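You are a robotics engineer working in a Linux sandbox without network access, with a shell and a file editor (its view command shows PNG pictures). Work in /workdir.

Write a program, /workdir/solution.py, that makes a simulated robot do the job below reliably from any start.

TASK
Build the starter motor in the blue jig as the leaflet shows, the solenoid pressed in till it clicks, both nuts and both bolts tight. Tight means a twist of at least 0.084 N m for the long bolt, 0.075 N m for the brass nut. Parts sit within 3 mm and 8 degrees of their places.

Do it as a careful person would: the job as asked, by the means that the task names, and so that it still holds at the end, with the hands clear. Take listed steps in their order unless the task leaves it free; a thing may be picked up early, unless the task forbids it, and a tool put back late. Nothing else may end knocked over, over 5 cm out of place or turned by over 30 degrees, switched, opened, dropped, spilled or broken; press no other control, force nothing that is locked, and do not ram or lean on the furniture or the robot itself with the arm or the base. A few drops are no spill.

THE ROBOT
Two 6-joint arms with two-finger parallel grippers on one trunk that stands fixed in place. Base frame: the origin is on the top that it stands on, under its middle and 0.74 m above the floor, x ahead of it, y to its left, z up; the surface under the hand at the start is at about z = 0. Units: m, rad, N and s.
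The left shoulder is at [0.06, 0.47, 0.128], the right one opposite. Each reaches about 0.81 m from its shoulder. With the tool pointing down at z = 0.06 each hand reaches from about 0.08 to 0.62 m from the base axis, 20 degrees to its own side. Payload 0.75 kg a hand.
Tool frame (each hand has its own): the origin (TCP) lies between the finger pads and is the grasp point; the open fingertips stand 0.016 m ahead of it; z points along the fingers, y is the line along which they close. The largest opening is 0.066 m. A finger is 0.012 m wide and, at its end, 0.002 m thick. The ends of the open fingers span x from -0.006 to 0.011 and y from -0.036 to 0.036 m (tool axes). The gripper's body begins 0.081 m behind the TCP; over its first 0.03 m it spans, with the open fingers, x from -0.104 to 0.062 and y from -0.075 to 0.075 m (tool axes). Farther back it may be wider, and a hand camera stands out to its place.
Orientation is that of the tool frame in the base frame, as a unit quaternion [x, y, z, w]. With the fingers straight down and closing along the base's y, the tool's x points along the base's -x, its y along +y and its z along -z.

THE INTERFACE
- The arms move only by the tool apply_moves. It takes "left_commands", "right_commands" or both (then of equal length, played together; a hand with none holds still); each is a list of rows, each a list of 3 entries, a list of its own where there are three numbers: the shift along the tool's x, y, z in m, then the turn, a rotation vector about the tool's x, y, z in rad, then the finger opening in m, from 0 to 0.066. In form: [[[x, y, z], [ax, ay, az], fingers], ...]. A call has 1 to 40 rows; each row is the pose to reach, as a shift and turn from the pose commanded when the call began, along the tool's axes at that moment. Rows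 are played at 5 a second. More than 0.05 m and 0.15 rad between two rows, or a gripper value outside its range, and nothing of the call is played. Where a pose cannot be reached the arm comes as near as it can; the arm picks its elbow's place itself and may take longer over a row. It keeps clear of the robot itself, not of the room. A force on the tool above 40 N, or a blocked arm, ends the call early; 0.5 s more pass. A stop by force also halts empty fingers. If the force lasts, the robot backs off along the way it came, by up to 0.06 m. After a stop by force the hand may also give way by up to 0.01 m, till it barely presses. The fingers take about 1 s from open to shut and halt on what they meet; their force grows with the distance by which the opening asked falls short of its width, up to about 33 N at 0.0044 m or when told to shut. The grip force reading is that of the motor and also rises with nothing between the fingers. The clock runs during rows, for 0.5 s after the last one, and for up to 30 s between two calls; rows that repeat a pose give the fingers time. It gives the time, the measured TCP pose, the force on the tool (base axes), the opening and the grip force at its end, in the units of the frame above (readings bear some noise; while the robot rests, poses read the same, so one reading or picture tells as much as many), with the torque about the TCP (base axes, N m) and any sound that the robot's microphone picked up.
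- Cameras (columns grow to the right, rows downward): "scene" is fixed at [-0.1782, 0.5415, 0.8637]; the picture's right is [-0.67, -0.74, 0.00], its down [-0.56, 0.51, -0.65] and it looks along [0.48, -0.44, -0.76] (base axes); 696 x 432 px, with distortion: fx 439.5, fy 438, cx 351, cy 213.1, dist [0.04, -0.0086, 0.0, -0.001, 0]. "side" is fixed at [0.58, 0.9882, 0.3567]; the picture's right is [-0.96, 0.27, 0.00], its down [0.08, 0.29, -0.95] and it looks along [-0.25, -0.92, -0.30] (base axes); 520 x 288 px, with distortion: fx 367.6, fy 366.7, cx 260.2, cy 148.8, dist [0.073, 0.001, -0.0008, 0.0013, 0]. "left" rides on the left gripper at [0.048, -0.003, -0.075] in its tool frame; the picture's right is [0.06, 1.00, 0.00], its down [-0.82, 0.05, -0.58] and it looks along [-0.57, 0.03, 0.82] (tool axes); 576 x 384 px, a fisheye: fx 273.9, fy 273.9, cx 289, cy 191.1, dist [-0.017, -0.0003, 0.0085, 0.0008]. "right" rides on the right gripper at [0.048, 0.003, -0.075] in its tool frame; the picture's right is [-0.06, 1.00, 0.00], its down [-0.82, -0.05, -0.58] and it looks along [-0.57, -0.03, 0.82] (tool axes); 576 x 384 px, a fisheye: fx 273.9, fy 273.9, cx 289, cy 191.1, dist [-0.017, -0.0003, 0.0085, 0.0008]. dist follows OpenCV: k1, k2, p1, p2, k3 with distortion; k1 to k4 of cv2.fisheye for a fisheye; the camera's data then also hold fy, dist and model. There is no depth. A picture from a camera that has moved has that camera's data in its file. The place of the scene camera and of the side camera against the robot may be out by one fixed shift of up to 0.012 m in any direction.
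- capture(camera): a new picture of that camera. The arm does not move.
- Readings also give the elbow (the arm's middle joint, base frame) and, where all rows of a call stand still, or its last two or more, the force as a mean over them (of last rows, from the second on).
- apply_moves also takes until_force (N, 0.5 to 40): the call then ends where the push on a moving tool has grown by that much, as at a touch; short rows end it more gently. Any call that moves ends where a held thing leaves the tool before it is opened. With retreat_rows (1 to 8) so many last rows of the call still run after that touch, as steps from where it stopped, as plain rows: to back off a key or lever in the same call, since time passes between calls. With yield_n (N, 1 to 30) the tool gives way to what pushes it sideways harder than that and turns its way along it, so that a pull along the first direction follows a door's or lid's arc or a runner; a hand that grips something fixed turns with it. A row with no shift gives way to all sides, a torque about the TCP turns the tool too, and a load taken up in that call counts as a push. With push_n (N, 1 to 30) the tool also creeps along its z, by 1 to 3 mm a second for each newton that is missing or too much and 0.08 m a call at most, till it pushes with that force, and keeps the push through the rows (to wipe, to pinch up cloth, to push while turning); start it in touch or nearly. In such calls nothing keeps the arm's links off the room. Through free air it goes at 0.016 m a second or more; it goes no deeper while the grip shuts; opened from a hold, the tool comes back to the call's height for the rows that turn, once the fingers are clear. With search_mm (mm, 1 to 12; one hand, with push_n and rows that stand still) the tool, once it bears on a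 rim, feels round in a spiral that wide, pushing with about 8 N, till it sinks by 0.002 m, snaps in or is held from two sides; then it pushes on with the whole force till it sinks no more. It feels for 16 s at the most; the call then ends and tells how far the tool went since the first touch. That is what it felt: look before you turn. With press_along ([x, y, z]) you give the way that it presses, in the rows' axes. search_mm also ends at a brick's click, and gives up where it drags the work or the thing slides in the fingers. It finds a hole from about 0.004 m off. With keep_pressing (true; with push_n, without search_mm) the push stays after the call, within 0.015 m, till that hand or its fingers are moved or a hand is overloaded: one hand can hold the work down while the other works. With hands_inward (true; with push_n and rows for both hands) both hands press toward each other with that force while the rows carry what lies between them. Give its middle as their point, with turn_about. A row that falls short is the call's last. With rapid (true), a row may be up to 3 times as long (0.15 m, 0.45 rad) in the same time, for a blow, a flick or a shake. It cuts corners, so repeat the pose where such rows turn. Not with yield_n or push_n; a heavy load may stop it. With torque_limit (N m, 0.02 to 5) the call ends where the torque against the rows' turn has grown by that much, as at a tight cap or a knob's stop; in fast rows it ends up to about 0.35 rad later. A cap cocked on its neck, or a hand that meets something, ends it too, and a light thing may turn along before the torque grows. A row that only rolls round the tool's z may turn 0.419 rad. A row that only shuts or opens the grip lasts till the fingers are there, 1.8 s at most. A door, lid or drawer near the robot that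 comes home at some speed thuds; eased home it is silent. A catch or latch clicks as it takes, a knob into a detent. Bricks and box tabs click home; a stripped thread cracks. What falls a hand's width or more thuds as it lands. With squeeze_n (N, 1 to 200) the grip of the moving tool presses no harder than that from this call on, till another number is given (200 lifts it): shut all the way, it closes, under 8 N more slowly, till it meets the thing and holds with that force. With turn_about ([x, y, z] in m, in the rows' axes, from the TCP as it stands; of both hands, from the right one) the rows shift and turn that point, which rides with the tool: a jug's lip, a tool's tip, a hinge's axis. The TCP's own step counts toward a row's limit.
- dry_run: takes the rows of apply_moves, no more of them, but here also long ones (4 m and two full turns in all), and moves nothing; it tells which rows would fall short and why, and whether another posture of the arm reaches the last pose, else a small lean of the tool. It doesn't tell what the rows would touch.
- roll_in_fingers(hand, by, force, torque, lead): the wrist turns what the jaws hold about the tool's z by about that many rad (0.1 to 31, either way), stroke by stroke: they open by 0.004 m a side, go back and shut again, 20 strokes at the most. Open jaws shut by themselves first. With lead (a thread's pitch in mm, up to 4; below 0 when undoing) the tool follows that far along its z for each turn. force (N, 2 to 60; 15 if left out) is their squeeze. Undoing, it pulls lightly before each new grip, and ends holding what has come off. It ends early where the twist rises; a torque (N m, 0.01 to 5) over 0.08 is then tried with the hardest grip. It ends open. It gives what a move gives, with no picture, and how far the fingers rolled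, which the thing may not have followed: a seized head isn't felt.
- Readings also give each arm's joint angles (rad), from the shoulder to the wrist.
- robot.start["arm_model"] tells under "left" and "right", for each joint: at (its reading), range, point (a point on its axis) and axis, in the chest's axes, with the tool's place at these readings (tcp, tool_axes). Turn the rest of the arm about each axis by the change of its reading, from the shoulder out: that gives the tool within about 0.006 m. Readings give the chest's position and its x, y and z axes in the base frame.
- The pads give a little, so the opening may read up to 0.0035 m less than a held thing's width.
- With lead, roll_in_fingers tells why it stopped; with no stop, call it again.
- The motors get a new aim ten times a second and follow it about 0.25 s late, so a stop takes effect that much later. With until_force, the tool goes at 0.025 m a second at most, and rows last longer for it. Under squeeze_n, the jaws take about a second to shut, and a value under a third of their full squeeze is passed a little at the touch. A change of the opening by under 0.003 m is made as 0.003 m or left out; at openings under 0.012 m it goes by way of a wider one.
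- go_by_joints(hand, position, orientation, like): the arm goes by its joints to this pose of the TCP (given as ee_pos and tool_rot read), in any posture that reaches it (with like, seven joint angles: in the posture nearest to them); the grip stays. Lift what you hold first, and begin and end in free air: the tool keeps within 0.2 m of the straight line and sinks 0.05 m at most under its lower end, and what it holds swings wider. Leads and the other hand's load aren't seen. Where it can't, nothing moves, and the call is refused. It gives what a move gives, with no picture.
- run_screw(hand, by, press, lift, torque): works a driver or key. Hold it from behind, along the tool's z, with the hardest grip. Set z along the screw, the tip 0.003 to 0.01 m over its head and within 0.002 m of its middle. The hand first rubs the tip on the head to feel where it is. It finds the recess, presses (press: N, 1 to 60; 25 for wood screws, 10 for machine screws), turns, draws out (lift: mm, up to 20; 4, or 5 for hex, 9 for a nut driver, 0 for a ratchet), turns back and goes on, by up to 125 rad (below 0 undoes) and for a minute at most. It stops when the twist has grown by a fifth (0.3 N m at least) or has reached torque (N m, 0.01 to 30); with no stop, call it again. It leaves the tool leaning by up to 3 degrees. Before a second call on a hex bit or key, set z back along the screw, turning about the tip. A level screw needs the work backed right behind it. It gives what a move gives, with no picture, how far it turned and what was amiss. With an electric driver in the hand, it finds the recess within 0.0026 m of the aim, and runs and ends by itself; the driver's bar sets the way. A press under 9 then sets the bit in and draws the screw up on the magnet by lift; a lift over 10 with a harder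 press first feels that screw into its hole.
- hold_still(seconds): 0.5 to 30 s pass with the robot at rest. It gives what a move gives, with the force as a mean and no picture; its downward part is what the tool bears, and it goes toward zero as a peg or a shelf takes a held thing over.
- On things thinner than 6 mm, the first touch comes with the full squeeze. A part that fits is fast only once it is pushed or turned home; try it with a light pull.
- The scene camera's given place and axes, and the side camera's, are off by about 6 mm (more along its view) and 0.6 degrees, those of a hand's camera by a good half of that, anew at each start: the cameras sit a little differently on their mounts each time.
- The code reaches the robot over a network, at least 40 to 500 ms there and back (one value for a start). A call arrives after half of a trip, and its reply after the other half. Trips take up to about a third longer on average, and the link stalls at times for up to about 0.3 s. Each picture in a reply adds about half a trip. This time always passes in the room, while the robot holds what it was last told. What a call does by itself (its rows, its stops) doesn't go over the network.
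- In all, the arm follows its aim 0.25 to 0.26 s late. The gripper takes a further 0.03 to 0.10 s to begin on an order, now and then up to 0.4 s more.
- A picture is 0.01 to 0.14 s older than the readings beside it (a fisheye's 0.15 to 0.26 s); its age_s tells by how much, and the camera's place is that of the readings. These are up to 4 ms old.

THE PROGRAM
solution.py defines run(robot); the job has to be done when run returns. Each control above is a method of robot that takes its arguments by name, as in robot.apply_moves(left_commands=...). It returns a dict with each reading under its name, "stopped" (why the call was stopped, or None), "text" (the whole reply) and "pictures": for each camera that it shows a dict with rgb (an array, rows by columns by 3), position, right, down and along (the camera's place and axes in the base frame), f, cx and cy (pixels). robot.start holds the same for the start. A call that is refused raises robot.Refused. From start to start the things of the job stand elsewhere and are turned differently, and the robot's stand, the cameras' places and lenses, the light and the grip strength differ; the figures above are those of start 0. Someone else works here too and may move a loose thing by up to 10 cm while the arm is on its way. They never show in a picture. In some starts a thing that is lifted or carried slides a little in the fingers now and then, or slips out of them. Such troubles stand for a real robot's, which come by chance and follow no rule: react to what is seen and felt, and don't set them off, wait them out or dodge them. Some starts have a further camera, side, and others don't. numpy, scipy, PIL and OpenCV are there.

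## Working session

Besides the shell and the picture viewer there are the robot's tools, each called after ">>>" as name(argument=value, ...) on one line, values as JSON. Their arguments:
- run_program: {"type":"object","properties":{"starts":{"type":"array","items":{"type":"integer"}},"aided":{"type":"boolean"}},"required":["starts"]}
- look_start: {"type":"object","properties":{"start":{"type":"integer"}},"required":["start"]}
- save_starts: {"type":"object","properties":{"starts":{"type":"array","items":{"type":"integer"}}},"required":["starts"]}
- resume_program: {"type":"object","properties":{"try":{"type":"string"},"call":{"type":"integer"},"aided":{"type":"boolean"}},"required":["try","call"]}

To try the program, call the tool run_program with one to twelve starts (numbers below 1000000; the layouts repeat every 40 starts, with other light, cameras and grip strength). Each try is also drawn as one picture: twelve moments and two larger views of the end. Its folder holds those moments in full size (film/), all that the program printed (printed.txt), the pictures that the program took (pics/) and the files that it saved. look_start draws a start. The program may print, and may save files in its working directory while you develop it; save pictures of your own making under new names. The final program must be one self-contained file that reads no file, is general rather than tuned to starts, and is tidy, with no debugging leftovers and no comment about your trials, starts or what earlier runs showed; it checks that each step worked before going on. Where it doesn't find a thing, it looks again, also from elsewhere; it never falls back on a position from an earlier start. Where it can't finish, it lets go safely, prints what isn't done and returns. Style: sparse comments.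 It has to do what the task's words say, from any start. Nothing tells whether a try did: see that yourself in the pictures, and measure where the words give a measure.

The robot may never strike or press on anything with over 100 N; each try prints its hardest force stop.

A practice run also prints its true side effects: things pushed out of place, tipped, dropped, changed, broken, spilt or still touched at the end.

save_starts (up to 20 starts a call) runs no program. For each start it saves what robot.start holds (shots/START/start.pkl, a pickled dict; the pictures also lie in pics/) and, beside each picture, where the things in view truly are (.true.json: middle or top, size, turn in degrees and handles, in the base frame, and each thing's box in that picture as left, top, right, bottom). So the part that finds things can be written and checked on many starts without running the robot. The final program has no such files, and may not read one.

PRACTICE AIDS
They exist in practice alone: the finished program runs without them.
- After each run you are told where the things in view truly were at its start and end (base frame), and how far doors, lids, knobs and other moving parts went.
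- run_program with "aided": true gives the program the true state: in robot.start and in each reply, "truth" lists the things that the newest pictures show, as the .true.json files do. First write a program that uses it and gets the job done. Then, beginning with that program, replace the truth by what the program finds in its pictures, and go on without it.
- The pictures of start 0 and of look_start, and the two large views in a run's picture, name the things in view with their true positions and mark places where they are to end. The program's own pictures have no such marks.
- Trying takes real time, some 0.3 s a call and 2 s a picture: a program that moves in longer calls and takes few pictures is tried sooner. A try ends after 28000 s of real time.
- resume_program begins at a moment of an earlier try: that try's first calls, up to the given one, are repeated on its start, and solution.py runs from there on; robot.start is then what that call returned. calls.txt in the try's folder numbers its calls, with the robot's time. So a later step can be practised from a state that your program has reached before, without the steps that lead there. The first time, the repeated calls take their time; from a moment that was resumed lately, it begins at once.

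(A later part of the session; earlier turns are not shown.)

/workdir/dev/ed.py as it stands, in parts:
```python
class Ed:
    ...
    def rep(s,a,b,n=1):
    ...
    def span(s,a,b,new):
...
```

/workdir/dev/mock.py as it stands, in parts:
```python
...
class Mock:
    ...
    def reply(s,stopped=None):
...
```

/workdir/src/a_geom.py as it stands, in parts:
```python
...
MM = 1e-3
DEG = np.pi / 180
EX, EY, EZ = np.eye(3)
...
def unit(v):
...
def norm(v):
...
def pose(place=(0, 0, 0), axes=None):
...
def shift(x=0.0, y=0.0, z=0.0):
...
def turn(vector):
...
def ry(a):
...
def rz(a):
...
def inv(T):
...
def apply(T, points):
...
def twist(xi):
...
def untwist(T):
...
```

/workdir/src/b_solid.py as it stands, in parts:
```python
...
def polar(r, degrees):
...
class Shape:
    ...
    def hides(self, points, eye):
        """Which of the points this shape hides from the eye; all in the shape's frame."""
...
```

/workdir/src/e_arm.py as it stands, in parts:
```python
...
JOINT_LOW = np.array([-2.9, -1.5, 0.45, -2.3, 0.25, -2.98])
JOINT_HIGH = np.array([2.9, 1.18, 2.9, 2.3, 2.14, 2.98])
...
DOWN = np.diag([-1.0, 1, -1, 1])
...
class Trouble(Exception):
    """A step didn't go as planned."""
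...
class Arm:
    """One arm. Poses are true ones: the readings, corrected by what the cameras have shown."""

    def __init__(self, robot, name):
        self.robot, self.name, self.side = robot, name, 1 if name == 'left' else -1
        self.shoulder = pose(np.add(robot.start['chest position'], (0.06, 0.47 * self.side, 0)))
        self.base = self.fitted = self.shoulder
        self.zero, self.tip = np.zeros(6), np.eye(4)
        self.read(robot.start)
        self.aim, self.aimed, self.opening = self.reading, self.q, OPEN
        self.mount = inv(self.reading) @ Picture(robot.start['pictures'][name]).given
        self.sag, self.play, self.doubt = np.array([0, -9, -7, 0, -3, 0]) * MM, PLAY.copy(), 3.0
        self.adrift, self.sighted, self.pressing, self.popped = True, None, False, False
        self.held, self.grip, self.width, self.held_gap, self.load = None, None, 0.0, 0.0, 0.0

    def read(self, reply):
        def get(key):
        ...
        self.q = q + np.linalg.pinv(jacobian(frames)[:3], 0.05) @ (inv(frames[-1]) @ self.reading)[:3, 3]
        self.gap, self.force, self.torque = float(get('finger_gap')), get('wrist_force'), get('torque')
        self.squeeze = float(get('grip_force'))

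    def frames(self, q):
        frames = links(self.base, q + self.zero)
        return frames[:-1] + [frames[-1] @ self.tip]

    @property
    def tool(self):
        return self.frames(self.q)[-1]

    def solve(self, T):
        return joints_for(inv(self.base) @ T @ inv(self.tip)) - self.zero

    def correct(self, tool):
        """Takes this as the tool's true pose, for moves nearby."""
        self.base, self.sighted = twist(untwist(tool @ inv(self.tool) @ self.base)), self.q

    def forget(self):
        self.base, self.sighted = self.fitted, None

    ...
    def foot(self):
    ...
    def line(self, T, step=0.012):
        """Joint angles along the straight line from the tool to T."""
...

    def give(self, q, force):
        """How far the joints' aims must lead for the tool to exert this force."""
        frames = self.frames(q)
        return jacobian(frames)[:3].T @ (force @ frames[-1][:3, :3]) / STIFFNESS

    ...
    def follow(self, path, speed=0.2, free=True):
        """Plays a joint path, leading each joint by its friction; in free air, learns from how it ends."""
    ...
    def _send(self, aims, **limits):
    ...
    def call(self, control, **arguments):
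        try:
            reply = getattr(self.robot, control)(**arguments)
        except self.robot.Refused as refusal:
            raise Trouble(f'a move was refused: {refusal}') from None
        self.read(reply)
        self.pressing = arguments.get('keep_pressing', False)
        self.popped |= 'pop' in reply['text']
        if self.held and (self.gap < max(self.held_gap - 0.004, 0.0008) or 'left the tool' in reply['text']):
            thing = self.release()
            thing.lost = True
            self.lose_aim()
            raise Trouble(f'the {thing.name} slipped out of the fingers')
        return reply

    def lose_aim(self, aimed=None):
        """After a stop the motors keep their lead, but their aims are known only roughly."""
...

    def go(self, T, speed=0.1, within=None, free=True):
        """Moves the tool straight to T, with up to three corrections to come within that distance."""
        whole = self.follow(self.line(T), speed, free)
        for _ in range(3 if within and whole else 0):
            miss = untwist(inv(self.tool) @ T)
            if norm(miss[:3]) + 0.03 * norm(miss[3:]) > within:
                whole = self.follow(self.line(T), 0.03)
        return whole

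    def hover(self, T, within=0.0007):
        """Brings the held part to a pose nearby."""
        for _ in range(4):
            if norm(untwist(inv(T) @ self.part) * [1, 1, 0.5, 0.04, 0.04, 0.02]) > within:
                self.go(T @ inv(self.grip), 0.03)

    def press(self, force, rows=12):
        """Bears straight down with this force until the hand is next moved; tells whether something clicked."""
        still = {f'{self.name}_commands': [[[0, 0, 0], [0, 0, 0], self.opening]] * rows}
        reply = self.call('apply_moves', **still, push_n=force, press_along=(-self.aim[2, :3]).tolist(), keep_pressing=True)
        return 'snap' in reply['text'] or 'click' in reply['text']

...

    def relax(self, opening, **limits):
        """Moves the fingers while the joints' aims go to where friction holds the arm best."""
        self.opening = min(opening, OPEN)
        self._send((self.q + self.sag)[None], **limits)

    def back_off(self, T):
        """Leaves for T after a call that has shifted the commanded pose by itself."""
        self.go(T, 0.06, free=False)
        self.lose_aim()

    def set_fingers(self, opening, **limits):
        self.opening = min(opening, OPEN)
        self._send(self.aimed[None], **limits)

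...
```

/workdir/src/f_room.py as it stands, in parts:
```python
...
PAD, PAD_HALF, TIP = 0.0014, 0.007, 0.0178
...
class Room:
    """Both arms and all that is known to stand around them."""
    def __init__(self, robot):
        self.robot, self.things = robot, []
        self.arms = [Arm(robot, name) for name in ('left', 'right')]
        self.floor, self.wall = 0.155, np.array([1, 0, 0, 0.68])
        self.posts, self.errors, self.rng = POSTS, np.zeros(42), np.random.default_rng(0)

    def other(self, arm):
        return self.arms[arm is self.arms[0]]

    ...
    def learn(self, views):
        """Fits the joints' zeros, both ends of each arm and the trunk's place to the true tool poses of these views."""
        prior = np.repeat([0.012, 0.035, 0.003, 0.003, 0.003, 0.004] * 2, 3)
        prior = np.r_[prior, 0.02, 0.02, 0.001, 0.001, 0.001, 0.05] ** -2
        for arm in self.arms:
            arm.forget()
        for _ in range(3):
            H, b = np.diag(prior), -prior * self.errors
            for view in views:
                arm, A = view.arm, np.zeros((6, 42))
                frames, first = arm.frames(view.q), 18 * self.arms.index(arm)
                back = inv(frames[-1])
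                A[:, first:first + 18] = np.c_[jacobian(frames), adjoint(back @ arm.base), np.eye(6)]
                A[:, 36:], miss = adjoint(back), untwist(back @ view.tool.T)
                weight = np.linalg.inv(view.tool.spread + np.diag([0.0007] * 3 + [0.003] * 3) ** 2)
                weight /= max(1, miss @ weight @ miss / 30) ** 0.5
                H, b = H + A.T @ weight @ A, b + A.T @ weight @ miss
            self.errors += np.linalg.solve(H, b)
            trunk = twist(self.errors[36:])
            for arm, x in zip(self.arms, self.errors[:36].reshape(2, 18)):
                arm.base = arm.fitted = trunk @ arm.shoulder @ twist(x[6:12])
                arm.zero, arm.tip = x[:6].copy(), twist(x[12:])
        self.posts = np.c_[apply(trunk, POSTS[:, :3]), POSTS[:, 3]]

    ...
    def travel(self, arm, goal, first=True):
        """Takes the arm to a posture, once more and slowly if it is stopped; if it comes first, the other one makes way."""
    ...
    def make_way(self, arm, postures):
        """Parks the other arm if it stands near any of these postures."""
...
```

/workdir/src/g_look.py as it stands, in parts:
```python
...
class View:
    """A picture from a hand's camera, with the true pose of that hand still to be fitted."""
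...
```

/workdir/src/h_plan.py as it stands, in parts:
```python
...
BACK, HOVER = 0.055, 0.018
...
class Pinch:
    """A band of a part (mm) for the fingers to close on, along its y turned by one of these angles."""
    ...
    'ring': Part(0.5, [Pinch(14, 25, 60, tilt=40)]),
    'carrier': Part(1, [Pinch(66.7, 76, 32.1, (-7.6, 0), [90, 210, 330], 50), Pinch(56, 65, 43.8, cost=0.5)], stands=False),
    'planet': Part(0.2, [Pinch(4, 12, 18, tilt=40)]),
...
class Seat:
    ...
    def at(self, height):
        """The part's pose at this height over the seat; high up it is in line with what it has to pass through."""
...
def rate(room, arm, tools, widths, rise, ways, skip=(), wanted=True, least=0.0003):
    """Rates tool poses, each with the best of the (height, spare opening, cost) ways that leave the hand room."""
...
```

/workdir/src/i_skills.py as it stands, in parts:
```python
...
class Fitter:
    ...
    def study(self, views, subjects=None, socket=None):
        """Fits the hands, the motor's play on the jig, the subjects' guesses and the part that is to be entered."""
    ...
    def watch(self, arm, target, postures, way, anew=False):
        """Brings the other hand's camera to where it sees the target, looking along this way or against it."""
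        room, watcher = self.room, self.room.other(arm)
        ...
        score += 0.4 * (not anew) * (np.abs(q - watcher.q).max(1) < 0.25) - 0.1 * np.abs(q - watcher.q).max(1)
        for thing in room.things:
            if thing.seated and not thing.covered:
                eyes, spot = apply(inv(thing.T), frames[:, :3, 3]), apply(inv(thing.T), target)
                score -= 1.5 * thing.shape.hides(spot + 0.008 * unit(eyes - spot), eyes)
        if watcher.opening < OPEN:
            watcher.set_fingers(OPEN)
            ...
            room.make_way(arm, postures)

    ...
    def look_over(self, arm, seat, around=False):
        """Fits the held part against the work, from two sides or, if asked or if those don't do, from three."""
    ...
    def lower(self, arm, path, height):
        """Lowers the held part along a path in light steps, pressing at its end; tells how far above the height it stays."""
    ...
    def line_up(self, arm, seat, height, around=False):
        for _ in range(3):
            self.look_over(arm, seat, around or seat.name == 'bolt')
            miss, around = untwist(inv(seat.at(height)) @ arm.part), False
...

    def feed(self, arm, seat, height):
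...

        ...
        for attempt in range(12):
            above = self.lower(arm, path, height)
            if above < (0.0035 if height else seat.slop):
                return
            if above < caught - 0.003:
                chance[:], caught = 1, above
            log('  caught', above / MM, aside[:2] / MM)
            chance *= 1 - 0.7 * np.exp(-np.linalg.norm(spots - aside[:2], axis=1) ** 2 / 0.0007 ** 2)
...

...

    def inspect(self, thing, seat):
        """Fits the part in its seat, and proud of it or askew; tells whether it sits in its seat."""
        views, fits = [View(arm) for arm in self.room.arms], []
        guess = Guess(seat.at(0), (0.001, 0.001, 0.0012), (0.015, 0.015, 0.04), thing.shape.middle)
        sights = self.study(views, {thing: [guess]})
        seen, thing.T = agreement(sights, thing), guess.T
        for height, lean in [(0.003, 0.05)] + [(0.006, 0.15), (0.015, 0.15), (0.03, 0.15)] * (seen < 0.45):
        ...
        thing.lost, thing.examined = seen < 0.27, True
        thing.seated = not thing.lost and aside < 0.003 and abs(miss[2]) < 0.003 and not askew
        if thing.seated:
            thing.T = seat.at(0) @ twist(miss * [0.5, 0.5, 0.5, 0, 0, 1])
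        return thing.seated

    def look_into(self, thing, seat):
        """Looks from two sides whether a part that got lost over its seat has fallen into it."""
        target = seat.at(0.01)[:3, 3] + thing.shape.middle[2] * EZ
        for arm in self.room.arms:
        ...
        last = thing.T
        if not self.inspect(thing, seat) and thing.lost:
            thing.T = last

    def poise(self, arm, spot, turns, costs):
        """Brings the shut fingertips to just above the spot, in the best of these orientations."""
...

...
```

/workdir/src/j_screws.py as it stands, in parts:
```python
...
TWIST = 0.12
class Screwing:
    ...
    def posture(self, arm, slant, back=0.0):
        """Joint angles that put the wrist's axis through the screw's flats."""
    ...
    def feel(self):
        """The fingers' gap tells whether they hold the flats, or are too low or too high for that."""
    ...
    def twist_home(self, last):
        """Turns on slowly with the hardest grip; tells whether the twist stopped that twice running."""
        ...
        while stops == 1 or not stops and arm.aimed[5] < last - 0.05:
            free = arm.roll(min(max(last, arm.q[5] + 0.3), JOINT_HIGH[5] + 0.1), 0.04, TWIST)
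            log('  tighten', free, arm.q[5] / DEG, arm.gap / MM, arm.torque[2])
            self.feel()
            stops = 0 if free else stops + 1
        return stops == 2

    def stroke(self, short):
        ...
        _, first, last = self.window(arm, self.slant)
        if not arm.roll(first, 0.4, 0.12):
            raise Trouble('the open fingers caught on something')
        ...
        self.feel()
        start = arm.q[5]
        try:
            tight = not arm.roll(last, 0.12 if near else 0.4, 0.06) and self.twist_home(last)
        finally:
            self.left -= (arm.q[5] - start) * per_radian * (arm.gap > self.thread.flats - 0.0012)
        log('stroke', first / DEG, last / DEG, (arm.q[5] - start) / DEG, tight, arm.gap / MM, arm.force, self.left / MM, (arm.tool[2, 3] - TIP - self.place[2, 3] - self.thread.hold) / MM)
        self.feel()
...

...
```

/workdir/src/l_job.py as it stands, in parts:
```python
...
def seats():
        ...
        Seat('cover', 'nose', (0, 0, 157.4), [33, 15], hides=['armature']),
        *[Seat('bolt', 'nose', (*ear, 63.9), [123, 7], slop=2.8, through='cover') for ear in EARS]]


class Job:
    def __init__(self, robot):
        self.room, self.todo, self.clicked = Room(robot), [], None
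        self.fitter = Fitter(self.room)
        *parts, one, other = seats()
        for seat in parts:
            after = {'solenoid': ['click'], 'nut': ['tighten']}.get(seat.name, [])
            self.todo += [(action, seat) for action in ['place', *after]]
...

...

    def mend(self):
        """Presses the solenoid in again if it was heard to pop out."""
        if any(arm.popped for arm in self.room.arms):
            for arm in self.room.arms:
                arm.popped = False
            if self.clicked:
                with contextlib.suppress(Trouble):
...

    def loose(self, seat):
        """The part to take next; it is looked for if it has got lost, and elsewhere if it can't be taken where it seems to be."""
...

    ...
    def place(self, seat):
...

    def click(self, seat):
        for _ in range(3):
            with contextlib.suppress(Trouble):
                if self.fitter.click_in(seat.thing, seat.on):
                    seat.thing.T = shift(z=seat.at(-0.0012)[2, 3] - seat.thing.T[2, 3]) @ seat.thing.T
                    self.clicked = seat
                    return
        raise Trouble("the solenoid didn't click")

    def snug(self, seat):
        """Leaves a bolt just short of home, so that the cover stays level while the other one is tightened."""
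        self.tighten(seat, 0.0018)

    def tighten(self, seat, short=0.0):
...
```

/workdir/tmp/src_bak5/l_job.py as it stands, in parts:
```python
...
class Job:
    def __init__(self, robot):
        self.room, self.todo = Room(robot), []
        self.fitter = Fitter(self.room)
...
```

```bash
cd /workdir; cat > /tmp/e.py <<'E'
exec(open('/workdir/dev/ed.py').read())
with Ed('e_arm.py') as e:
    e.rep("""    def __init__(self, robot, name):
        self.robot, self.name, self.side = robot, name, 1 if name == 'left' else -1""","""    def __init__(self, robot, name, sounds):
        self.robot, self.name, self.side, self.sounds = robot, name, 1 if name == 'left' else -1, sounds""")
    e.rep("self.adrift, self.sighted, self.pressing, self.popped = True, None, False, False","self.adrift, self.sighted, self.pressing = True, None, False")
    e.rep("""    def give(self, q, force):
        \"\"\"How far the joints' aims must lead for the tool to exert this force.\"\"\"
        frames = self.frames(q)
""","""    def give(self, q, force, ahead=0.0):
        \"\"\"How far the joints' aims must lead for the tool to exert this force, so far ahead of its origin.\"\"\"
        frames = self.frames(q)
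        frames[-1] = frames[-1] @ shift(z=ahead)
""")
    e.rep("""        self.pressing = arguments.get('keep_pressing', False)
        self.popped |= 'pop' in reply['text']
""","""        self.sounds += re.findall(r'\\b(snap|click|pop)\\b', reply['text'])
""")
    e.span("    def go(self, T, speed","    def hover(",'''    def go(self, T, speed=0.1, within=None, free=True):
        """Moves the tool straight to T and corrects it to come within that distance, unless something is in its way."""
        sag, whole, last = self.sag, self.follow(self.line(T), speed, free), np.inf
        for _ in range(5 if within else 0):
            miss = norm(untwist(inv(self.tool) @ T) * [1, 1, 1, 0.04, 0.04, 0.04])
            if miss < within or not whole:
                break
            if miss > max(0.005, 0.85 * last):
                self.sag = sag
                return False
            whole, last = self.follow(self.line(T), 0.03), miss
        return whole

''')
    e.span("    def press(self, force","    def relax(",'''    def press(self, q, force):
        """Makes the fingertips, which rest on something in this posture, bear straight down with this force."""
        aim = np.clip(q + self.sag - self.give(q, force * EZ, 0.016), JOINT_LOW, JOINT_HIGH)
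        self._send(np.linspace(self.aimed, aim, 7)[[1, 2, 3, 4, 5, 6, 6, 6]])
        self.pressing = force > 0

    def roll(self, to, step, limit):
        """Turns the last joint alone to this angle, or till the torque has grown by the limit; tells why it stopped early."""
        angles = np.linspace(0, to - self.aimed[5], int(abs(to - self.aimed[5]) / step) + 2)[1:41].tolist()
        rows = [[[0, 0, 0], [0, 0, angle], self.opening] for angle in angles]
        stopped = self.call('apply_moves', **{f'{self.name}_commands': rows}, torque_limit=limit)['stopped'] or ''
        self.aim, self.aimed = self.aim @ rz(angles[-1]), self.aimed + angles[-1] * np.eye(6)[5]
        if stopped:
            self.lose_aim(np.r_[self.aimed[:5], self.q[5]])
            if 'torque' not in stopped and 'left the tool' not in stopped:
                raise Trouble(f'the {self.name} wrist was stopped')
        return stopped

''')
    e.span("    def back_off(","    def set_fingers(","")
with Ed('f_room.py') as e:
    e.rep("""        self.robot, self.things = robot, []
        self.arms = [Arm(robot, name) for name in ('left', 'right')]""","""        self.robot, self.things, self.sounds = robot, [], []
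        self.arms = [Arm(robot, name, self.sounds) for name in ('left', 'right')]""")
    e.rep("""    def other(self, arm):""","""    @property
    def latched(self):
        \"\"\"Whether a catch was heard to take, and not to pop out since.\"\"\"
        return bool(self.sounds) and self.sounds[-1] != 'pop'

    def other(self, arm):""")
with Ed('h_plan.py') as e:
    e.rep("Pinch(66.7, 76, 32.1","Pinch(67.7, 76, 32.1")
with Ed('i_skills.py') as e:
    e.rep("""        for thing in room.things:
            if thing.seated and not thing.covered:
                eyes, spot = apply(inv(thing.T), frames[:, :3, 3]), apply(inv(thing.T), target)
                score -= 1.5 * thing.shape.hides(spot + 0.008 * unit(eyes - spot), eyes)
""","""        hidden = np.zeros(len(q), bool)
        for thing in room.things:
            if thing.seated and not thing.covered:
                eyes, spot = apply(inv(thing.T), frames[:, :3, 3]), apply(inv(thing.T), target)
                hidden |= thing.shape.hides(spot + 0.008 * unit(eyes - spot), eyes)
        score -= 4 * hidden
""")
    e.rep("""            above = self.lower(arm, path, height)
            if above <""","""            above = self.lower(arm, path, height)
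            if seat.name == 'bolt' and not height:
                self.look_over(arm, seat)
                above = arm.foot[2] - seat.at(0)[2, 3]
                log('  gauge', above / MM)
            if above <""")
    e.rep("""    def inspect(self, thing, seat):
        \"\"\"Fits the part""","""    def inspect(self, thing, seat):
        \"\"\"Tells whether a part sits in its seat; where it seems not to, both cameras look again from elsewhere.\"\"\"
        return self.judge(thing, seat) or self.look_into(thing, seat)

    def judge(self, thing, seat):
        \"\"\"Fits the part""")
    e.rep("""        thing.seated = not thing.lost and aside < 0.003 and abs(miss[2]) < 0.003 and not askew
""","""        level = -0.004 < miss[2] < (0.002 if thing.name == 'bolt' else 0.003)
        thing.seated = level and aside < 0.003 - min(miss[2], 0) and not askew and not thing.lost
""")
    e.rep("thing.T = seat.at(0) @ twist(miss * [0.5, 0.5, 0.5, 0, 0, 1])","thing.T = seat.at(0) @ twist(np.r_[np.clip(miss[:3] / 2, -0.001, 0.001), 0, 0, miss[5]])")
    e.rep("""        \"\"\"Looks from two sides whether a part that got lost over its seat has fallen into it.\"\"\"
""","""        \"\"\"Looks from two sides whether a part is in its seat.\"\"\"
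""")
    e.rep("""        if not self.inspect(thing, seat) and thing.lost:
            thing.T = last
""","""        if not self.judge(thing, seat) and thing.lost:
            thing.T = last
        return thing.seated
""")
    e.span("    def poise(",None,'''    @contextlib.contextmanager
    def touching(self, arm, spot, turns, costs):
        """Rests the shut fingertips on the spot, in the best of these orientations, and takes them away afterwards."""
        ends = apply(turns, [(PAD - PAD_HALF, 0, TIP), (PAD + PAD_HALF, 0, TIP)])
        share = 0.5 + 0.5 * np.tanh((ends[:, 0, 2:] - ends[:, 1, 2:]) / 0.001)
        tools = turns.copy()
        tools[:, :3, 3] = spot - ends[:, 0] - share * (ends[:, 1] - ends[:, 0])
        arm.forget()
        score = rate(self.room, arm, tools, np.zeros(len(tools)), 0.02, [(0.004, 0, 0)])[0] - costs
        if not np.isfinite(score.max()):
            raise Trouble(f"the {arm.name} hand can't get to where it has to press")
        tool = tools[score.argmax()]
        self.room.make_way(arm, arm.solve(np.array([tool, tool @ shift(z=-BACK)])))
        arm.set_fingers(0.03)
        self.room.travel(arm, arm.solve(tool @ shift(z=-BACK)))
        self.study([View(arm)])
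        arm.go(tool @ shift(z=-0.04), 0.06, 0.0015)
        self.study([View(arm)])
        arm.set_fingers(0)
        try:
            arm.go(shift(z=0.003) @ tool, 0.04, 0.0012)
            log('poise', score.max(), tw(inv(tool) @ arm.tool))
            if norm((arm.tool - tool)[:2, 3]) > 0.003:
                raise Trouble(f'the {arm.name} fingers met something on their way')
            arm.go(shift(z=-0.003) @ tool, 0.03, free=False)
            yield arm.q
        finally:
            arm.press(arm.q, 0)
            arm.go(shift(z=0.015) @ tool @ shift(z=-0.04), 0.06, 0.006)

    def click_in(self, solenoid, nose):
        """One hand holds the nose down by its flange, so that it can't tip while the other presses."""
        (left, right), level = self.room.arms, pose(axes=nose.T[:3, :3])
        slants = [(a, t, r) for a in range(-30, 31, 15) for t in (35, 45, 55) for r in (90, 270)]
        turns = np.array([level @ rz(a * DEG) @ ry(-t * DEG) @ rz(r * DEG) @ DOWN for a, t, r in slants])
        with self.touching(left, apply(nose.T, (-0.0425, 0, 0.0192)), turns, 0) as holding:
            left.press(holding, 12)
            log('  hold', left.force, tw(inv(left.frames(holding)[-1]) @ left.tool))
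            slants = [(a, t, r) for t in (0, 10, 20, 30) for a in range(0, 360 if t else 1, 30) for r in range(0, 360, 90)]
            turns = np.array([level @ turn(t * DEG * np.r_[polar(1, a), 0]) @ rz(r * DEG) @ DOWN for a, t, r in slants])
            with self.touching(right, apply(solenoid.T, (-0.003, 0, 0.0758)), turns, np.array(slants)[:, 1] / 50) as pushing:
                for force in (14, 22, 27, 32):
                    if not self.room.latched:
                        right.press(pushing, force)
                        log('  push', force, right.force, (right.tool - right.frames(pushing)[-1]) @ (0, 0, TIP, 1) / MM)
''')
with Ed('j_screws.py') as e:
    e.rep("""            free = arm.roll(min(max(last, arm.q[5] + 0.3), JOINT_HIGH[5] + 0.1), 0.04, TWIST)
            log('  tighten', free, arm.q[5] / DEG, arm.gap / MM, arm.torque[2])
            self.feel()
            stops = 0 if free else stops + 1
""","""            stopped = arm.roll(min(max(last, arm.q[5] + 0.3), JOINT_HIGH[5] + 0.1), 0.04, TWIST)
            log('  tighten', bool(stopped), arm.q[5] / DEG, arm.gap / MM, arm.torque[2])
            self.feel()
            stops = stops + 1 if 'torque' in stopped else 0
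""")
    e.rep("if not arm.roll(first, 0.4, 0.12):","if arm.roll(first, 0.4, 0.12):")
    e.rep("""        start = arm.q[5]
        try:
            tight = not arm.roll(last, 0.12 if near else 0.4, 0.06) and self.twist_home(last)
        finally:
            self.left -= (arm.q[5] - start) * per_radian * (arm.gap > self.thread.flats - 0.0012)
""","""        start, stopped = arm.q[5], ''
        try:
            stopped = arm.roll(last, 0.12 if near else 0.4, 0.06)
            tight = 'torque' in stopped and self.twist_home(last)
        finally:
            share = 1 if arm.gap > self.thread.flats - 0.0012 else 0.7 if stopped else 0
            self.left -= (arm.q[5] - start) * per_radian * share
""")
    e.rep("""        for _ in range(3):
            q = np.r_[self.posture(arm, self.slant)[:5], arm.q[5]]""","""        for _ in range(6):
            q = np.r_[self.posture(arm, self.slant)[:5], arm.q[5]]""")
with Ed('l_job.py') as e:
    e.rep("self.room, self.todo, self.clicked = Room(robot), [], None","self.room, self.todo = Room(robot), []")
    e.rep("""        for seat in parts:
            after""","""        self.catch = next(seat for seat in parts if seat.name == 'solenoid')
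        for seat in parts:
            after""")
    e.span("    def mend(self)","    def loose(",'''    def mend(self):
        """Presses the solenoid in again if it was heard to pop out."""
        if not self.room.latched and ('click', self.catch) not in self.todo:
            self.click(self.catch)

''')
    e.span("    def click(self, seat)","    def snug(",'''    def click(self, seat):
        for attempt in range(5):
            if self.room.latched:
                seat.thing.T = shift(z=seat.at(-0.0012)[2, 3] - seat.thing.T[2, 3]) @ seat.thing.T
                return
            if attempt and not self.fitter.look_into(seat.thing, seat):
                self.place(seat)
            with contextlib.suppress(Trouble):
                self.fitter.click_in(seat.thing, seat.on)
        if not self.room.latched:
            raise Trouble("the solenoid didn't click")

''')
    e.rep("seat.name == 'bolt'","seat.name == 'bolt'") if False else None
    e.rep("[123, 7], slop=2.8","[123, 7], slop=1.9")
E
python3 /tmp/e.py; head -20 src/a_geom.py; grep -n "def view_of" -A16 src/k_find.py
```

```text
"""Builds the geared starter motor in the blue jig.

Every thing is found by fitting a solid model to the edges in the pictures. Lengths are in
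metres, except in the model tables, which are in millimetres. Poses are 4 x 4 matrices.
"""
import contextlib
import functools
import itertools

import cv2
import numpy as np
from scipy import ndimage
from scipy.sparse.csgraph import dijkstra
from scipy.spatial import ConvexHull, cKDTree
from scipy.spatial.transform import Rotation

cv2.setNumThreads(1)
MM = 1e-3
DEG = np.pi / 180
EX, EY, EZ = np.eye(3)
```

```bash
cd /workdir; wc -l src/*.py dev/*.py; cat src/a_geom.py; cat src/e_arm.py
```

```text
   109 src/a_geom.py
   208 src/b_solid.py
   163 src/c_models.py
   254 src/d_vision.py
   272 src/e_arm.py
   251 src/f_room.py
   152 src/g_look.py
   255 src/h_plan.py
   333 src/i_skills.py
   163 src/j_screws.py
   300 src/k_find.py
   122 src/k_survey.py
   176 src/l_job.py
    21 dev/b1.py
    38 dev/b2.py
    46 dev/b3.py
     3 dev/build.py
    70 dev/bundle.py
    85 dev/calib.py
    35 dev/core0.py
    52 dev/core1.py
    10 dev/crop.py
    18 dev/e1.py
    34 dev/e2.py
    25 dev/e3.py
    48 dev/e4.py
    11 dev/ed.py
    95 dev/hook.py
    11 dev/k1.py
    24 dev/k2.py
    21 dev/kin0.py
    15 dev/leaf.py
    21 dev/lib.py
    41 dev/mock.py
     7 dev/off.py
     3 dev/opt.py
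    15 dev/ov.py
    15 dev/p1.py
     7 dev/refit.py
    10 dev/s0.py
    17 dev/show.py
    16 dev/sm.py
     6 dev/sub.py
    15 dev/t1.py
    17 dev/t10.py
    12 dev/t11.py
    10 dev/t12.py
    33 dev/t2.py
    14 dev/t3.py
    32 dev/t4.py
     5 dev/t5.py
    32 dev/t6.py
    20 dev/t7.py
    18 dev/t8.py
    22 dev/t9.py
    24 dev/tpl.py
    16 dev/u1.py
     5 dev/u2.py
     9 dev/u3.py
    15 dev/u4.py
    55 dev/util.py
    16 dev/v1.py
     6 dev/v2.py
    36 dev/wcam.py
    28 dev/x1.py
    16 dev/x2.py
    18 dev/x3.py
    20 dev/x4.py
    28 dev/x5.py
    18 dev/x6.py
     9 dev/x7.py
    39 dev/x8.py
  4166 total
"""Builds the geared starter motor in the blue jig.

Every thing is found by fitting a solid model to the edges in the pictures. Lengths are in
metres, except in the model tables, which are in millimetres. Poses are 4 x 4 matrices.
"""
import contextlib
import functools
import itertools

import cv2
import numpy as np
from scipy import ndimage
from scipy.sparse.csgraph import dijkstra
from scipy.spatial import ConvexHull, cKDTree
from scipy.spatial.transform import Rotation

cv2.setNumThreads(1)
MM = 1e-3
DEG = np.pi / 180
EX, EY, EZ = np.eye(3)


# ---------------------------------------------------------------- geometry

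def unit(v):
    v = np.asarray(v, float)
    return v / np.maximum(np.linalg.norm(v, axis=-1, keepdims=True), 1e-12)


def norm(v):
    return float(np.linalg.norm(v))


def wrap(angle, period=2 * np.pi):
    return (angle + period / 2) % period - period / 2


def pose(place=(0, 0, 0), axes=None):
    T = np.eye(4)
    T[:3, 3] = place
    if axes is not None:
        T[:3, :3] = axes
    return T


def shift(x=0.0, y=0.0, z=0.0):
    return pose((x, y, z))


def turn(vector):
    return pose(axes=cv2.Rodrigues(np.asarray(vector, float))[0])


def rx(a):
    return turn(a * EX)


def ry(a):
    return turn(a * EY)


def rz(a):
    return turn(a * EZ)


def inv(T):
    back = np.swapaxes(T, -1, -2).copy()
    back[..., :3, 3] = -np.einsum('...i,...ij->...j', T[..., :3, 3], T[..., :3, :3])
    back[..., 3, :3] = 0
    return back


def apply(T, points):
    return np.asarray(points) @ np.swapaxes(T[..., :3, :3], -1, -2) + (T[:3, 3] if T.ndim == 2 else T[..., None, :3, 3])


def twist(xi):
    return pose(xi[:3], turn(xi[3:])[:3, :3])


def untwist(T):
    return np.r_[T[:3, 3], Rotation.from_matrix(T[:3, :3]).as_rotvec()]


def adjoint(T):
    A = np.zeros((6, 6))
    A[:3, :3] = A[3:, 3:] = T[:3, :3]
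    A[:3, 3:] = np.cross(T[:3, 3], T[:3, :3].T).T
    return A


def heading(v):
    return float(np.arctan2(v[1], v[0]))


def between(a, b):
    """The shortest turn that takes direction a to direction b."""
    axis = np.cross(a, b)
    return turn(unit(axis + 1e-9 * EX) * np.arctan2(norm(axis), np.dot(a, b)))


def lean_of(T):
    return float(np.arccos(np.clip(T[2, 2], -1, 1)))


def upright(T):
    """The pose with its z axis stood up, at the same place."""
    return pose(T[:3, 3], between(T[:3, 2], EZ)[:3, :3] @ T[:3, :3])



# ---------------------------------------------------------------- arms

ELBOW, FOREARM, HAND = np.array([0.0596, 0, 0.3]), 0.3, 0.1997
JOINT_AXES = (2, 1, 1, 2, 1, 2)
JOINT_LOW = np.array([-2.9, -1.5, 0.45, -2.3, 0.25, -2.98])
JOINT_HIGH = np.array([2.9, 1.18, 2.9, 2.3, 2.14, 2.98])
STIFFNESS = np.array([43, 200, 210, 10, 37, 10.0])
PLAY = np.array([1.8, 9, 5.8, 2, 3.6, 1.5]) * MM
DOWN = np.diag([-1.0, 1, -1, 1])
OPEN = 0.066


class Trouble(Exception):
    """A step didn't go as planned."""


def spin(axis, angles):
    T = np.tile(np.eye(4), np.shape(angles) + (1, 1))
    a, b = (axis + 1) % 3, (axis + 2) % 3
    T[..., a, a] = T[..., b, b] = np.cos(angles)
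    T[..., b, a] = np.sin(angles)
    T[..., a, b] = -T[..., b, a]
    return T


def links(base, q):
    """The frame after each joint; the last is the tool's."""
    frames, T = [], base
    for j, axis in enumerate(JOINT_AXES):
        T = T @ pose({2: ELBOW, 3: FOREARM * EZ, 5: HAND * EZ}.get(j, 0)) @ spin(axis, q[..., j])
        frames.append(T)
    return frames


def joints_for(T):
    """Joint angles for tool poses in the shoulder's frame; a pose out of reach gives a straight elbow."""
    x, y, z = np.moveaxis(T[..., :3, 3] - HAND * T[..., :3, 2], -1, 0)
    upper, bend, span = norm(ELBOW), np.arctan2(ELBOW[0], ELBOW[2]), np.sqrt(x * x + y * y + z * z)
    a = np.arccos(np.clip((upper ** 2 + span ** 2 - FOREARM ** 2) / (2 * upper * span), -1, 1))
    b = np.arccos(np.clip((span ** 2 - upper ** 2 - FOREARM ** 2) / (2 * upper * FOREARM), -1, 1))
    waist, shoulder, elbow = np.arctan2(y, x), np.arctan2(np.hypot(x, y), z) - a - bend, b + bend
    M = spin(1, -shoulder - elbow) @ spin(2, -waist) @ T
    return np.stack([waist, shoulder, elbow, np.arctan2(M[..., 1, 2], M[..., 0, 2]),
                     np.arccos(np.clip(M[..., 2, 2], -1, 1)), np.arctan2(M[..., 2, 1], -M[..., 2, 0])], -1)


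def slack(q):
    """How far joint angles are from their nearest limit."""
    return np.minimum(q - JOINT_LOW, JOINT_HIGH - q).min(-1)


def jacobian(frames):
    """Twist of the tool, in its own frame, per turn of each joint."""
    back = inv(frames[-1])
    return np.array([adjoint(back @ T)[:, 3 + axis] for T, axis in zip(frames, JOINT_AXES)]).T


def steps_between(poses):
    moves = np.linalg.norm(np.diff(poses[:, :3, 3], axis=0), axis=1)
    cosines = (np.einsum('nij,nij->n', poses[1:, :3, :3], poses[:-1, :3, :3]) - 1) / 2
    return moves, np.arccos(np.clip(cosines, -1, 1))


class Arm:
    """One arm. Poses are true ones: the readings, corrected by what the cameras have shown."""

    def __init__(self, robot, name, sounds):
        self.robot, self.name, self.side, self.sounds = robot, name, 1 if name == 'left' else -1, sounds
        self.shoulder = pose(np.add(robot.start['chest position'], (0.06, 0.47 * self.side, 0)))
        self.base = self.fitted = self.shoulder
        self.zero, self.tip = np.zeros(6), np.eye(4)
        self.read(robot.start)
        self.aim, self.aimed, self.opening = self.reading, self.q, OPEN
        self.mount = inv(self.reading) @ Picture(robot.start['pictures'][name]).given
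        self.sag, self.play, self.doubt = np.array([0, -9, -7, 0, -3, 0]) * MM, PLAY.copy(), 3.0
        self.adrift, self.sighted, self.pressing = True, None, False
        self.held, self.grip, self.width, self.held_gap, self.load = None, None, 0.0, 0.0, 0.0

    def read(self, reply):
        def get(key):
            return np.array(reply[f'{self.name}_{key}'], float)

        self.reading = pose(get('ee_pos'), Rotation.from_quat(get('tool_rot')).as_matrix())
        q = get('joint angles')[[0, 1, 3, 4, 5, 6]] * np.where(np.array(JOINT_AXES) == 2, -self.side, 1)
        frames = links(self.shoulder, q)
        self.q = q + np.linalg.pinv(jacobian(frames)[:3], 0.05) @ (inv(frames[-1]) @ self.reading)[:3, 3]
        self.gap, self.force, self.torque = float(get('finger_gap')), get('wrist_force'), get('torque')
        self.squeeze = float(get('grip_force'))

    def frames(self, q):
        frames = links(self.base, q + self.zero)
        return frames[:-1] + [frames[-1] @ self.tip]

    @property
    def tool(self):
        return self.frames(self.q)[-1]

    def solve(self, T):
        return joints_for(inv(self.base) @ T @ inv(self.tip)) - self.zero

    def correct(self, tool):
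        """Takes this as the tool's true pose, for moves nearby."""
        self.base, self.sighted = twist(untwist(tool @ inv(self.tool) @ self.base)), self.q

    def forget(self):
        self.base, self.sighted = self.fitted, None

    def hold(self, thing, grip, width, weight):
        self.held, self.grip, self.width, self.held_gap = thing, grip, width, self.gap
        self.load, self.doubt, thing.tries = weight, self.doubt + 1, 0

    def release(self):
        thing = self.held
        thing.T = self.part
        self.held, self.load = None, 0.0
        return thing

    @property
    def part(self):
        """The pose of the held part."""
        return self.tool @ self.grip

    @property
    def foot(self):
        return self.part[:3, 3]

    def line(self, T, step=0.012):
        """Joint angles along the straight line from the tool to T."""
        start = self.tool
        move = untwist(inv(start) @ T)
        n = int(max(norm(move[:3]) / step, norm(move[3:]) / (step * 8))) + 1
        path = self.solve(np.array([start @ twist(move * (i + 1) / n) for i in range(n)]))
        if slack(path).min() < -0.06 or np.abs(np.diff(np.r_[[self.q], path], axis=0)).max() > 0.6:
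            raise Trouble(f"the {self.name} arm can't reach along that line")
        return path

    def give(self, q, force, ahead=0.0):
        """How far the joints' aims must lead for the tool to exert this force, so far ahead of its origin."""
        frames = self.frames(q)
        frames[-1] = frames[-1] @ shift(z=ahead)
        return jacobian(frames)[:3].T @ (force @ frames[-1][:3, :3]) / STIFFNESS

    def _paced(self, path, speed):
        """One set of joint angles per row, at this speed, slowing toward the end."""
        path = np.r_[[self.q], path]
        fine = np.concatenate([np.linspace(a, b, int(np.abs(b - a).max() / 0.02) + 1, endpoint=False)
                               for a, b in zip(path, path[1:])] + [path[-1:]])
        moves, turns = steps_between(links(self.shoulder, fine)[-1])
        rows = np.r_[0, np.cumsum(np.max([moves / (0.2 * speed), turns / min(0.135, 3 * speed),
                                          np.abs(np.diff(fine, axis=0)).max(1) / min(0.2, 0.04 + 0.75 * speed)], 0) + 1e-9)]
        marks = np.linspace(0, rows[-1], int(rows[-1]) + 2)
        if rows[-1] > 0.5:
            marks = np.r_[marks[:-1], marks[-1] - marks[1] * np.array([0.45, 0.12, 0])]
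        return np.array([np.interp(marks, rows, column) for column in fine.T]).T

    def follow(self, path, speed=0.2, free=True):
        """Plays a joint path, leading each joint by its friction; in free air, learns from how it ends."""
        points = self._paced(np.array(path), speed)
        ways, way = [], np.zeros(6)
        for i, step in enumerate(np.diff(points, axis=0)):
            ahead = points[min(i + 6, len(points) - 1)] - points[i]
            way = np.where((np.abs(ahead) > 0.0004) & (ahead * step > 0), np.sign(step), way)
            ways.append(way)
        borne = np.linspace(self.give(points[0], self.load * EZ), self.give(points[-1], self.load * EZ), len(ways))
        idle = np.clip((self.aimed - self.q - self.sag - borne[0]) / self.play, -0.6, 0.6)
        ways = np.array(ways)
        aims = points[1:] + self.sag + borne + self.play * np.where(ways == 0, idle, ways)
        whole = self._send(aims)
        self.doubt += 0.03 + min(1.0, 2 * np.abs(points[-1] - points[0]).max() ** 2)
        if whole and free:
            way = way * (np.abs(points[-1] - points[max(0, len(points) - 7)]) > 0.0004)
            surprise = np.clip(self.aimed - self.q - self.sag - borne[-1] - self.play * way, -0.03, 0.03) * (way != 0)
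            gain = self.doubt / (self.doubt + 1)
            self.sag, self.doubt = self.sag + gain * surprise, gain
            far = np.abs(points[-1] - points[0]) > 0.008
            self.play = np.clip(self.play + 0.06 * (1 - gain) * surprise * way * far, 0.6 * PLAY, 1.5 * PLAY)
        return whole

    def _send(self, aims, **limits):
        aims = np.r_[[self.aimed], aims]
        moves, turns = steps_between(links(self.shoulder, aims)[-1])
        parts = np.maximum(moves / 0.046, turns / 0.14).astype(int) + 1
        aims = np.concatenate([np.linspace(a, b, n + 1)[1:] for a, b, n in zip(aims, aims[1:], parts)])
        for batch in np.array_split(aims, -(-len(aims) // 40)):
            poses = links(self.shoulder, batch)[-1]
            rows = [[xi[:3].tolist(), xi[3:].tolist(), self.opening] for xi in map(untwist, inv(self.aim) @ poses)]
            reply = self.call('apply_moves', **{f'{self.name}_commands': rows}, **limits)
            self.aim, self.aimed = poses[-1], batch[-1]
            if reply['stopped'] or 'short' in reply['text']:
                self.lose_aim()
                return False
        return True

    def call(self, control, **arguments):
        try:
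            reply = getattr(self.robot, control)(**arguments)
        except self.robot.Refused as refusal:
            raise Trouble(f'a move was refused: {refusal}') from None
        self.read(reply)
        self.sounds += re.findall(r'\b(snap|click|pop)\b', reply['text'])
        if self.held and (self.gap < max(self.held_gap - 0.004, 0.0008) or 'left the tool' in reply['text']):
            thing = self.release()
            thing.lost = True
            self.lose_aim()
            raise Trouble(f'the {thing.name} slipped out of the fingers')
        return reply

    def lose_aim(self, aimed=None):
        """After a stop the motors keep their lead, but their aims are known only roughly."""
        self.aimed = self.q + self.sag + self.give(self.q, self.load * EZ) if aimed is None else aimed
        self.aim, self.adrift, self.doubt = links(self.shoulder, self.aimed)[-1], True, self.doubt + 1

    def find_aim(self):
        """In free air, makes the robot's commanded pose a known one again."""
        if self.adrift:
            self.aimed = np.clip(self.aimed, JOINT_LOW, JOINT_HIGH)
            aim = links(self.shoulder, self.aimed)[-1]
            self.call('go_by_joints', hand=self.name, position=aim[:3, 3].tolist(),
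                      orientation=Rotation.from_matrix(aim[:3, :3]).as_quat().tolist(),
                      like=np.insert(self.aimed * np.where(np.array(JOINT_AXES) == 2, -self.side, 1), 2, 0).tolist())
            self.aim, self.adrift = aim, False

    def go(self, T, speed=0.1, within=None, free=True):
        """Moves the tool straight to T and corrects it to come within that distance, unless something is in its way."""
        sag, whole, last = self.sag, self.follow(self.line(T), speed, free), np.inf
        for _ in range(5 if within else 0):
            miss = norm(untwist(inv(self.tool) @ T) * [1, 1, 1, 0.04, 0.04, 0.04])
            if miss < within or not whole:
                break
            if miss > max(0.005, 0.85 * last):
                self.sag = sag
                return False
            whole, last = self.follow(self.line(T), 0.03), miss
        return whole

    def hover(self, T, within=0.0007):
        """Brings the held part to a pose nearby."""
        for _ in range(4):
            if norm(untwist(inv(T) @ self.part) * [1, 1, 0.5, 0.04, 0.04, 0.02]) > within:
                self.go(T @ inv(self.grip), 0.03)

    def press(self, q, force):
        """Makes the fingertips, which rest on something in this posture, bear straight down with this force."""
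        aim = np.clip(q + self.sag - self.give(q, force * EZ, 0.016), JOINT_LOW, JOINT_HIGH)
        self._send(np.linspace(self.aimed, aim, 7)[[1, 2, 3, 4, 5, 6, 6, 6]])
        self.pressing = force > 0

    def roll(self, to, step, limit):
        """Turns the last joint alone to this angle, or till the torque has grown by the limit; tells why it stopped early."""
        angles = np.linspace(0, to - self.aimed[5], int(abs(to - self.aimed[5]) / step) + 2)[1:41].tolist()
        rows = [[[0, 0, 0], [0, 0, angle], self.opening] for angle in angles]
        stopped = self.call('apply_moves', **{f'{self.name}_commands': rows}, torque_limit=limit)['stopped'] or ''
        self.aim, self.aimed = self.aim @ rz(angles[-1]), self.aimed + angles[-1] * np.eye(6)[5]
        if stopped:
            self.lose_aim(np.r_[self.aimed[:5], self.q[5]])
            if 'torque' not in stopped and 'left the tool' not in stopped:
                raise Trouble(f'the {self.name} wrist was stopped')
        return stopped

    def relax(self, opening, **limits):
        """Moves the fingers while the joints' aims go to where friction holds the arm best."""
        self.opening = min(opening, OPEN)
        self._send((self.q + self.sag)[None], **limits)

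    def set_fingers(self, opening, **limits):
        self.opening = min(opening, OPEN)
        self._send(self.aimed[None], **limits)

    def picture(self):
        return Picture(self.robot.capture(camera=self.name)['pictures'][self.name])
```

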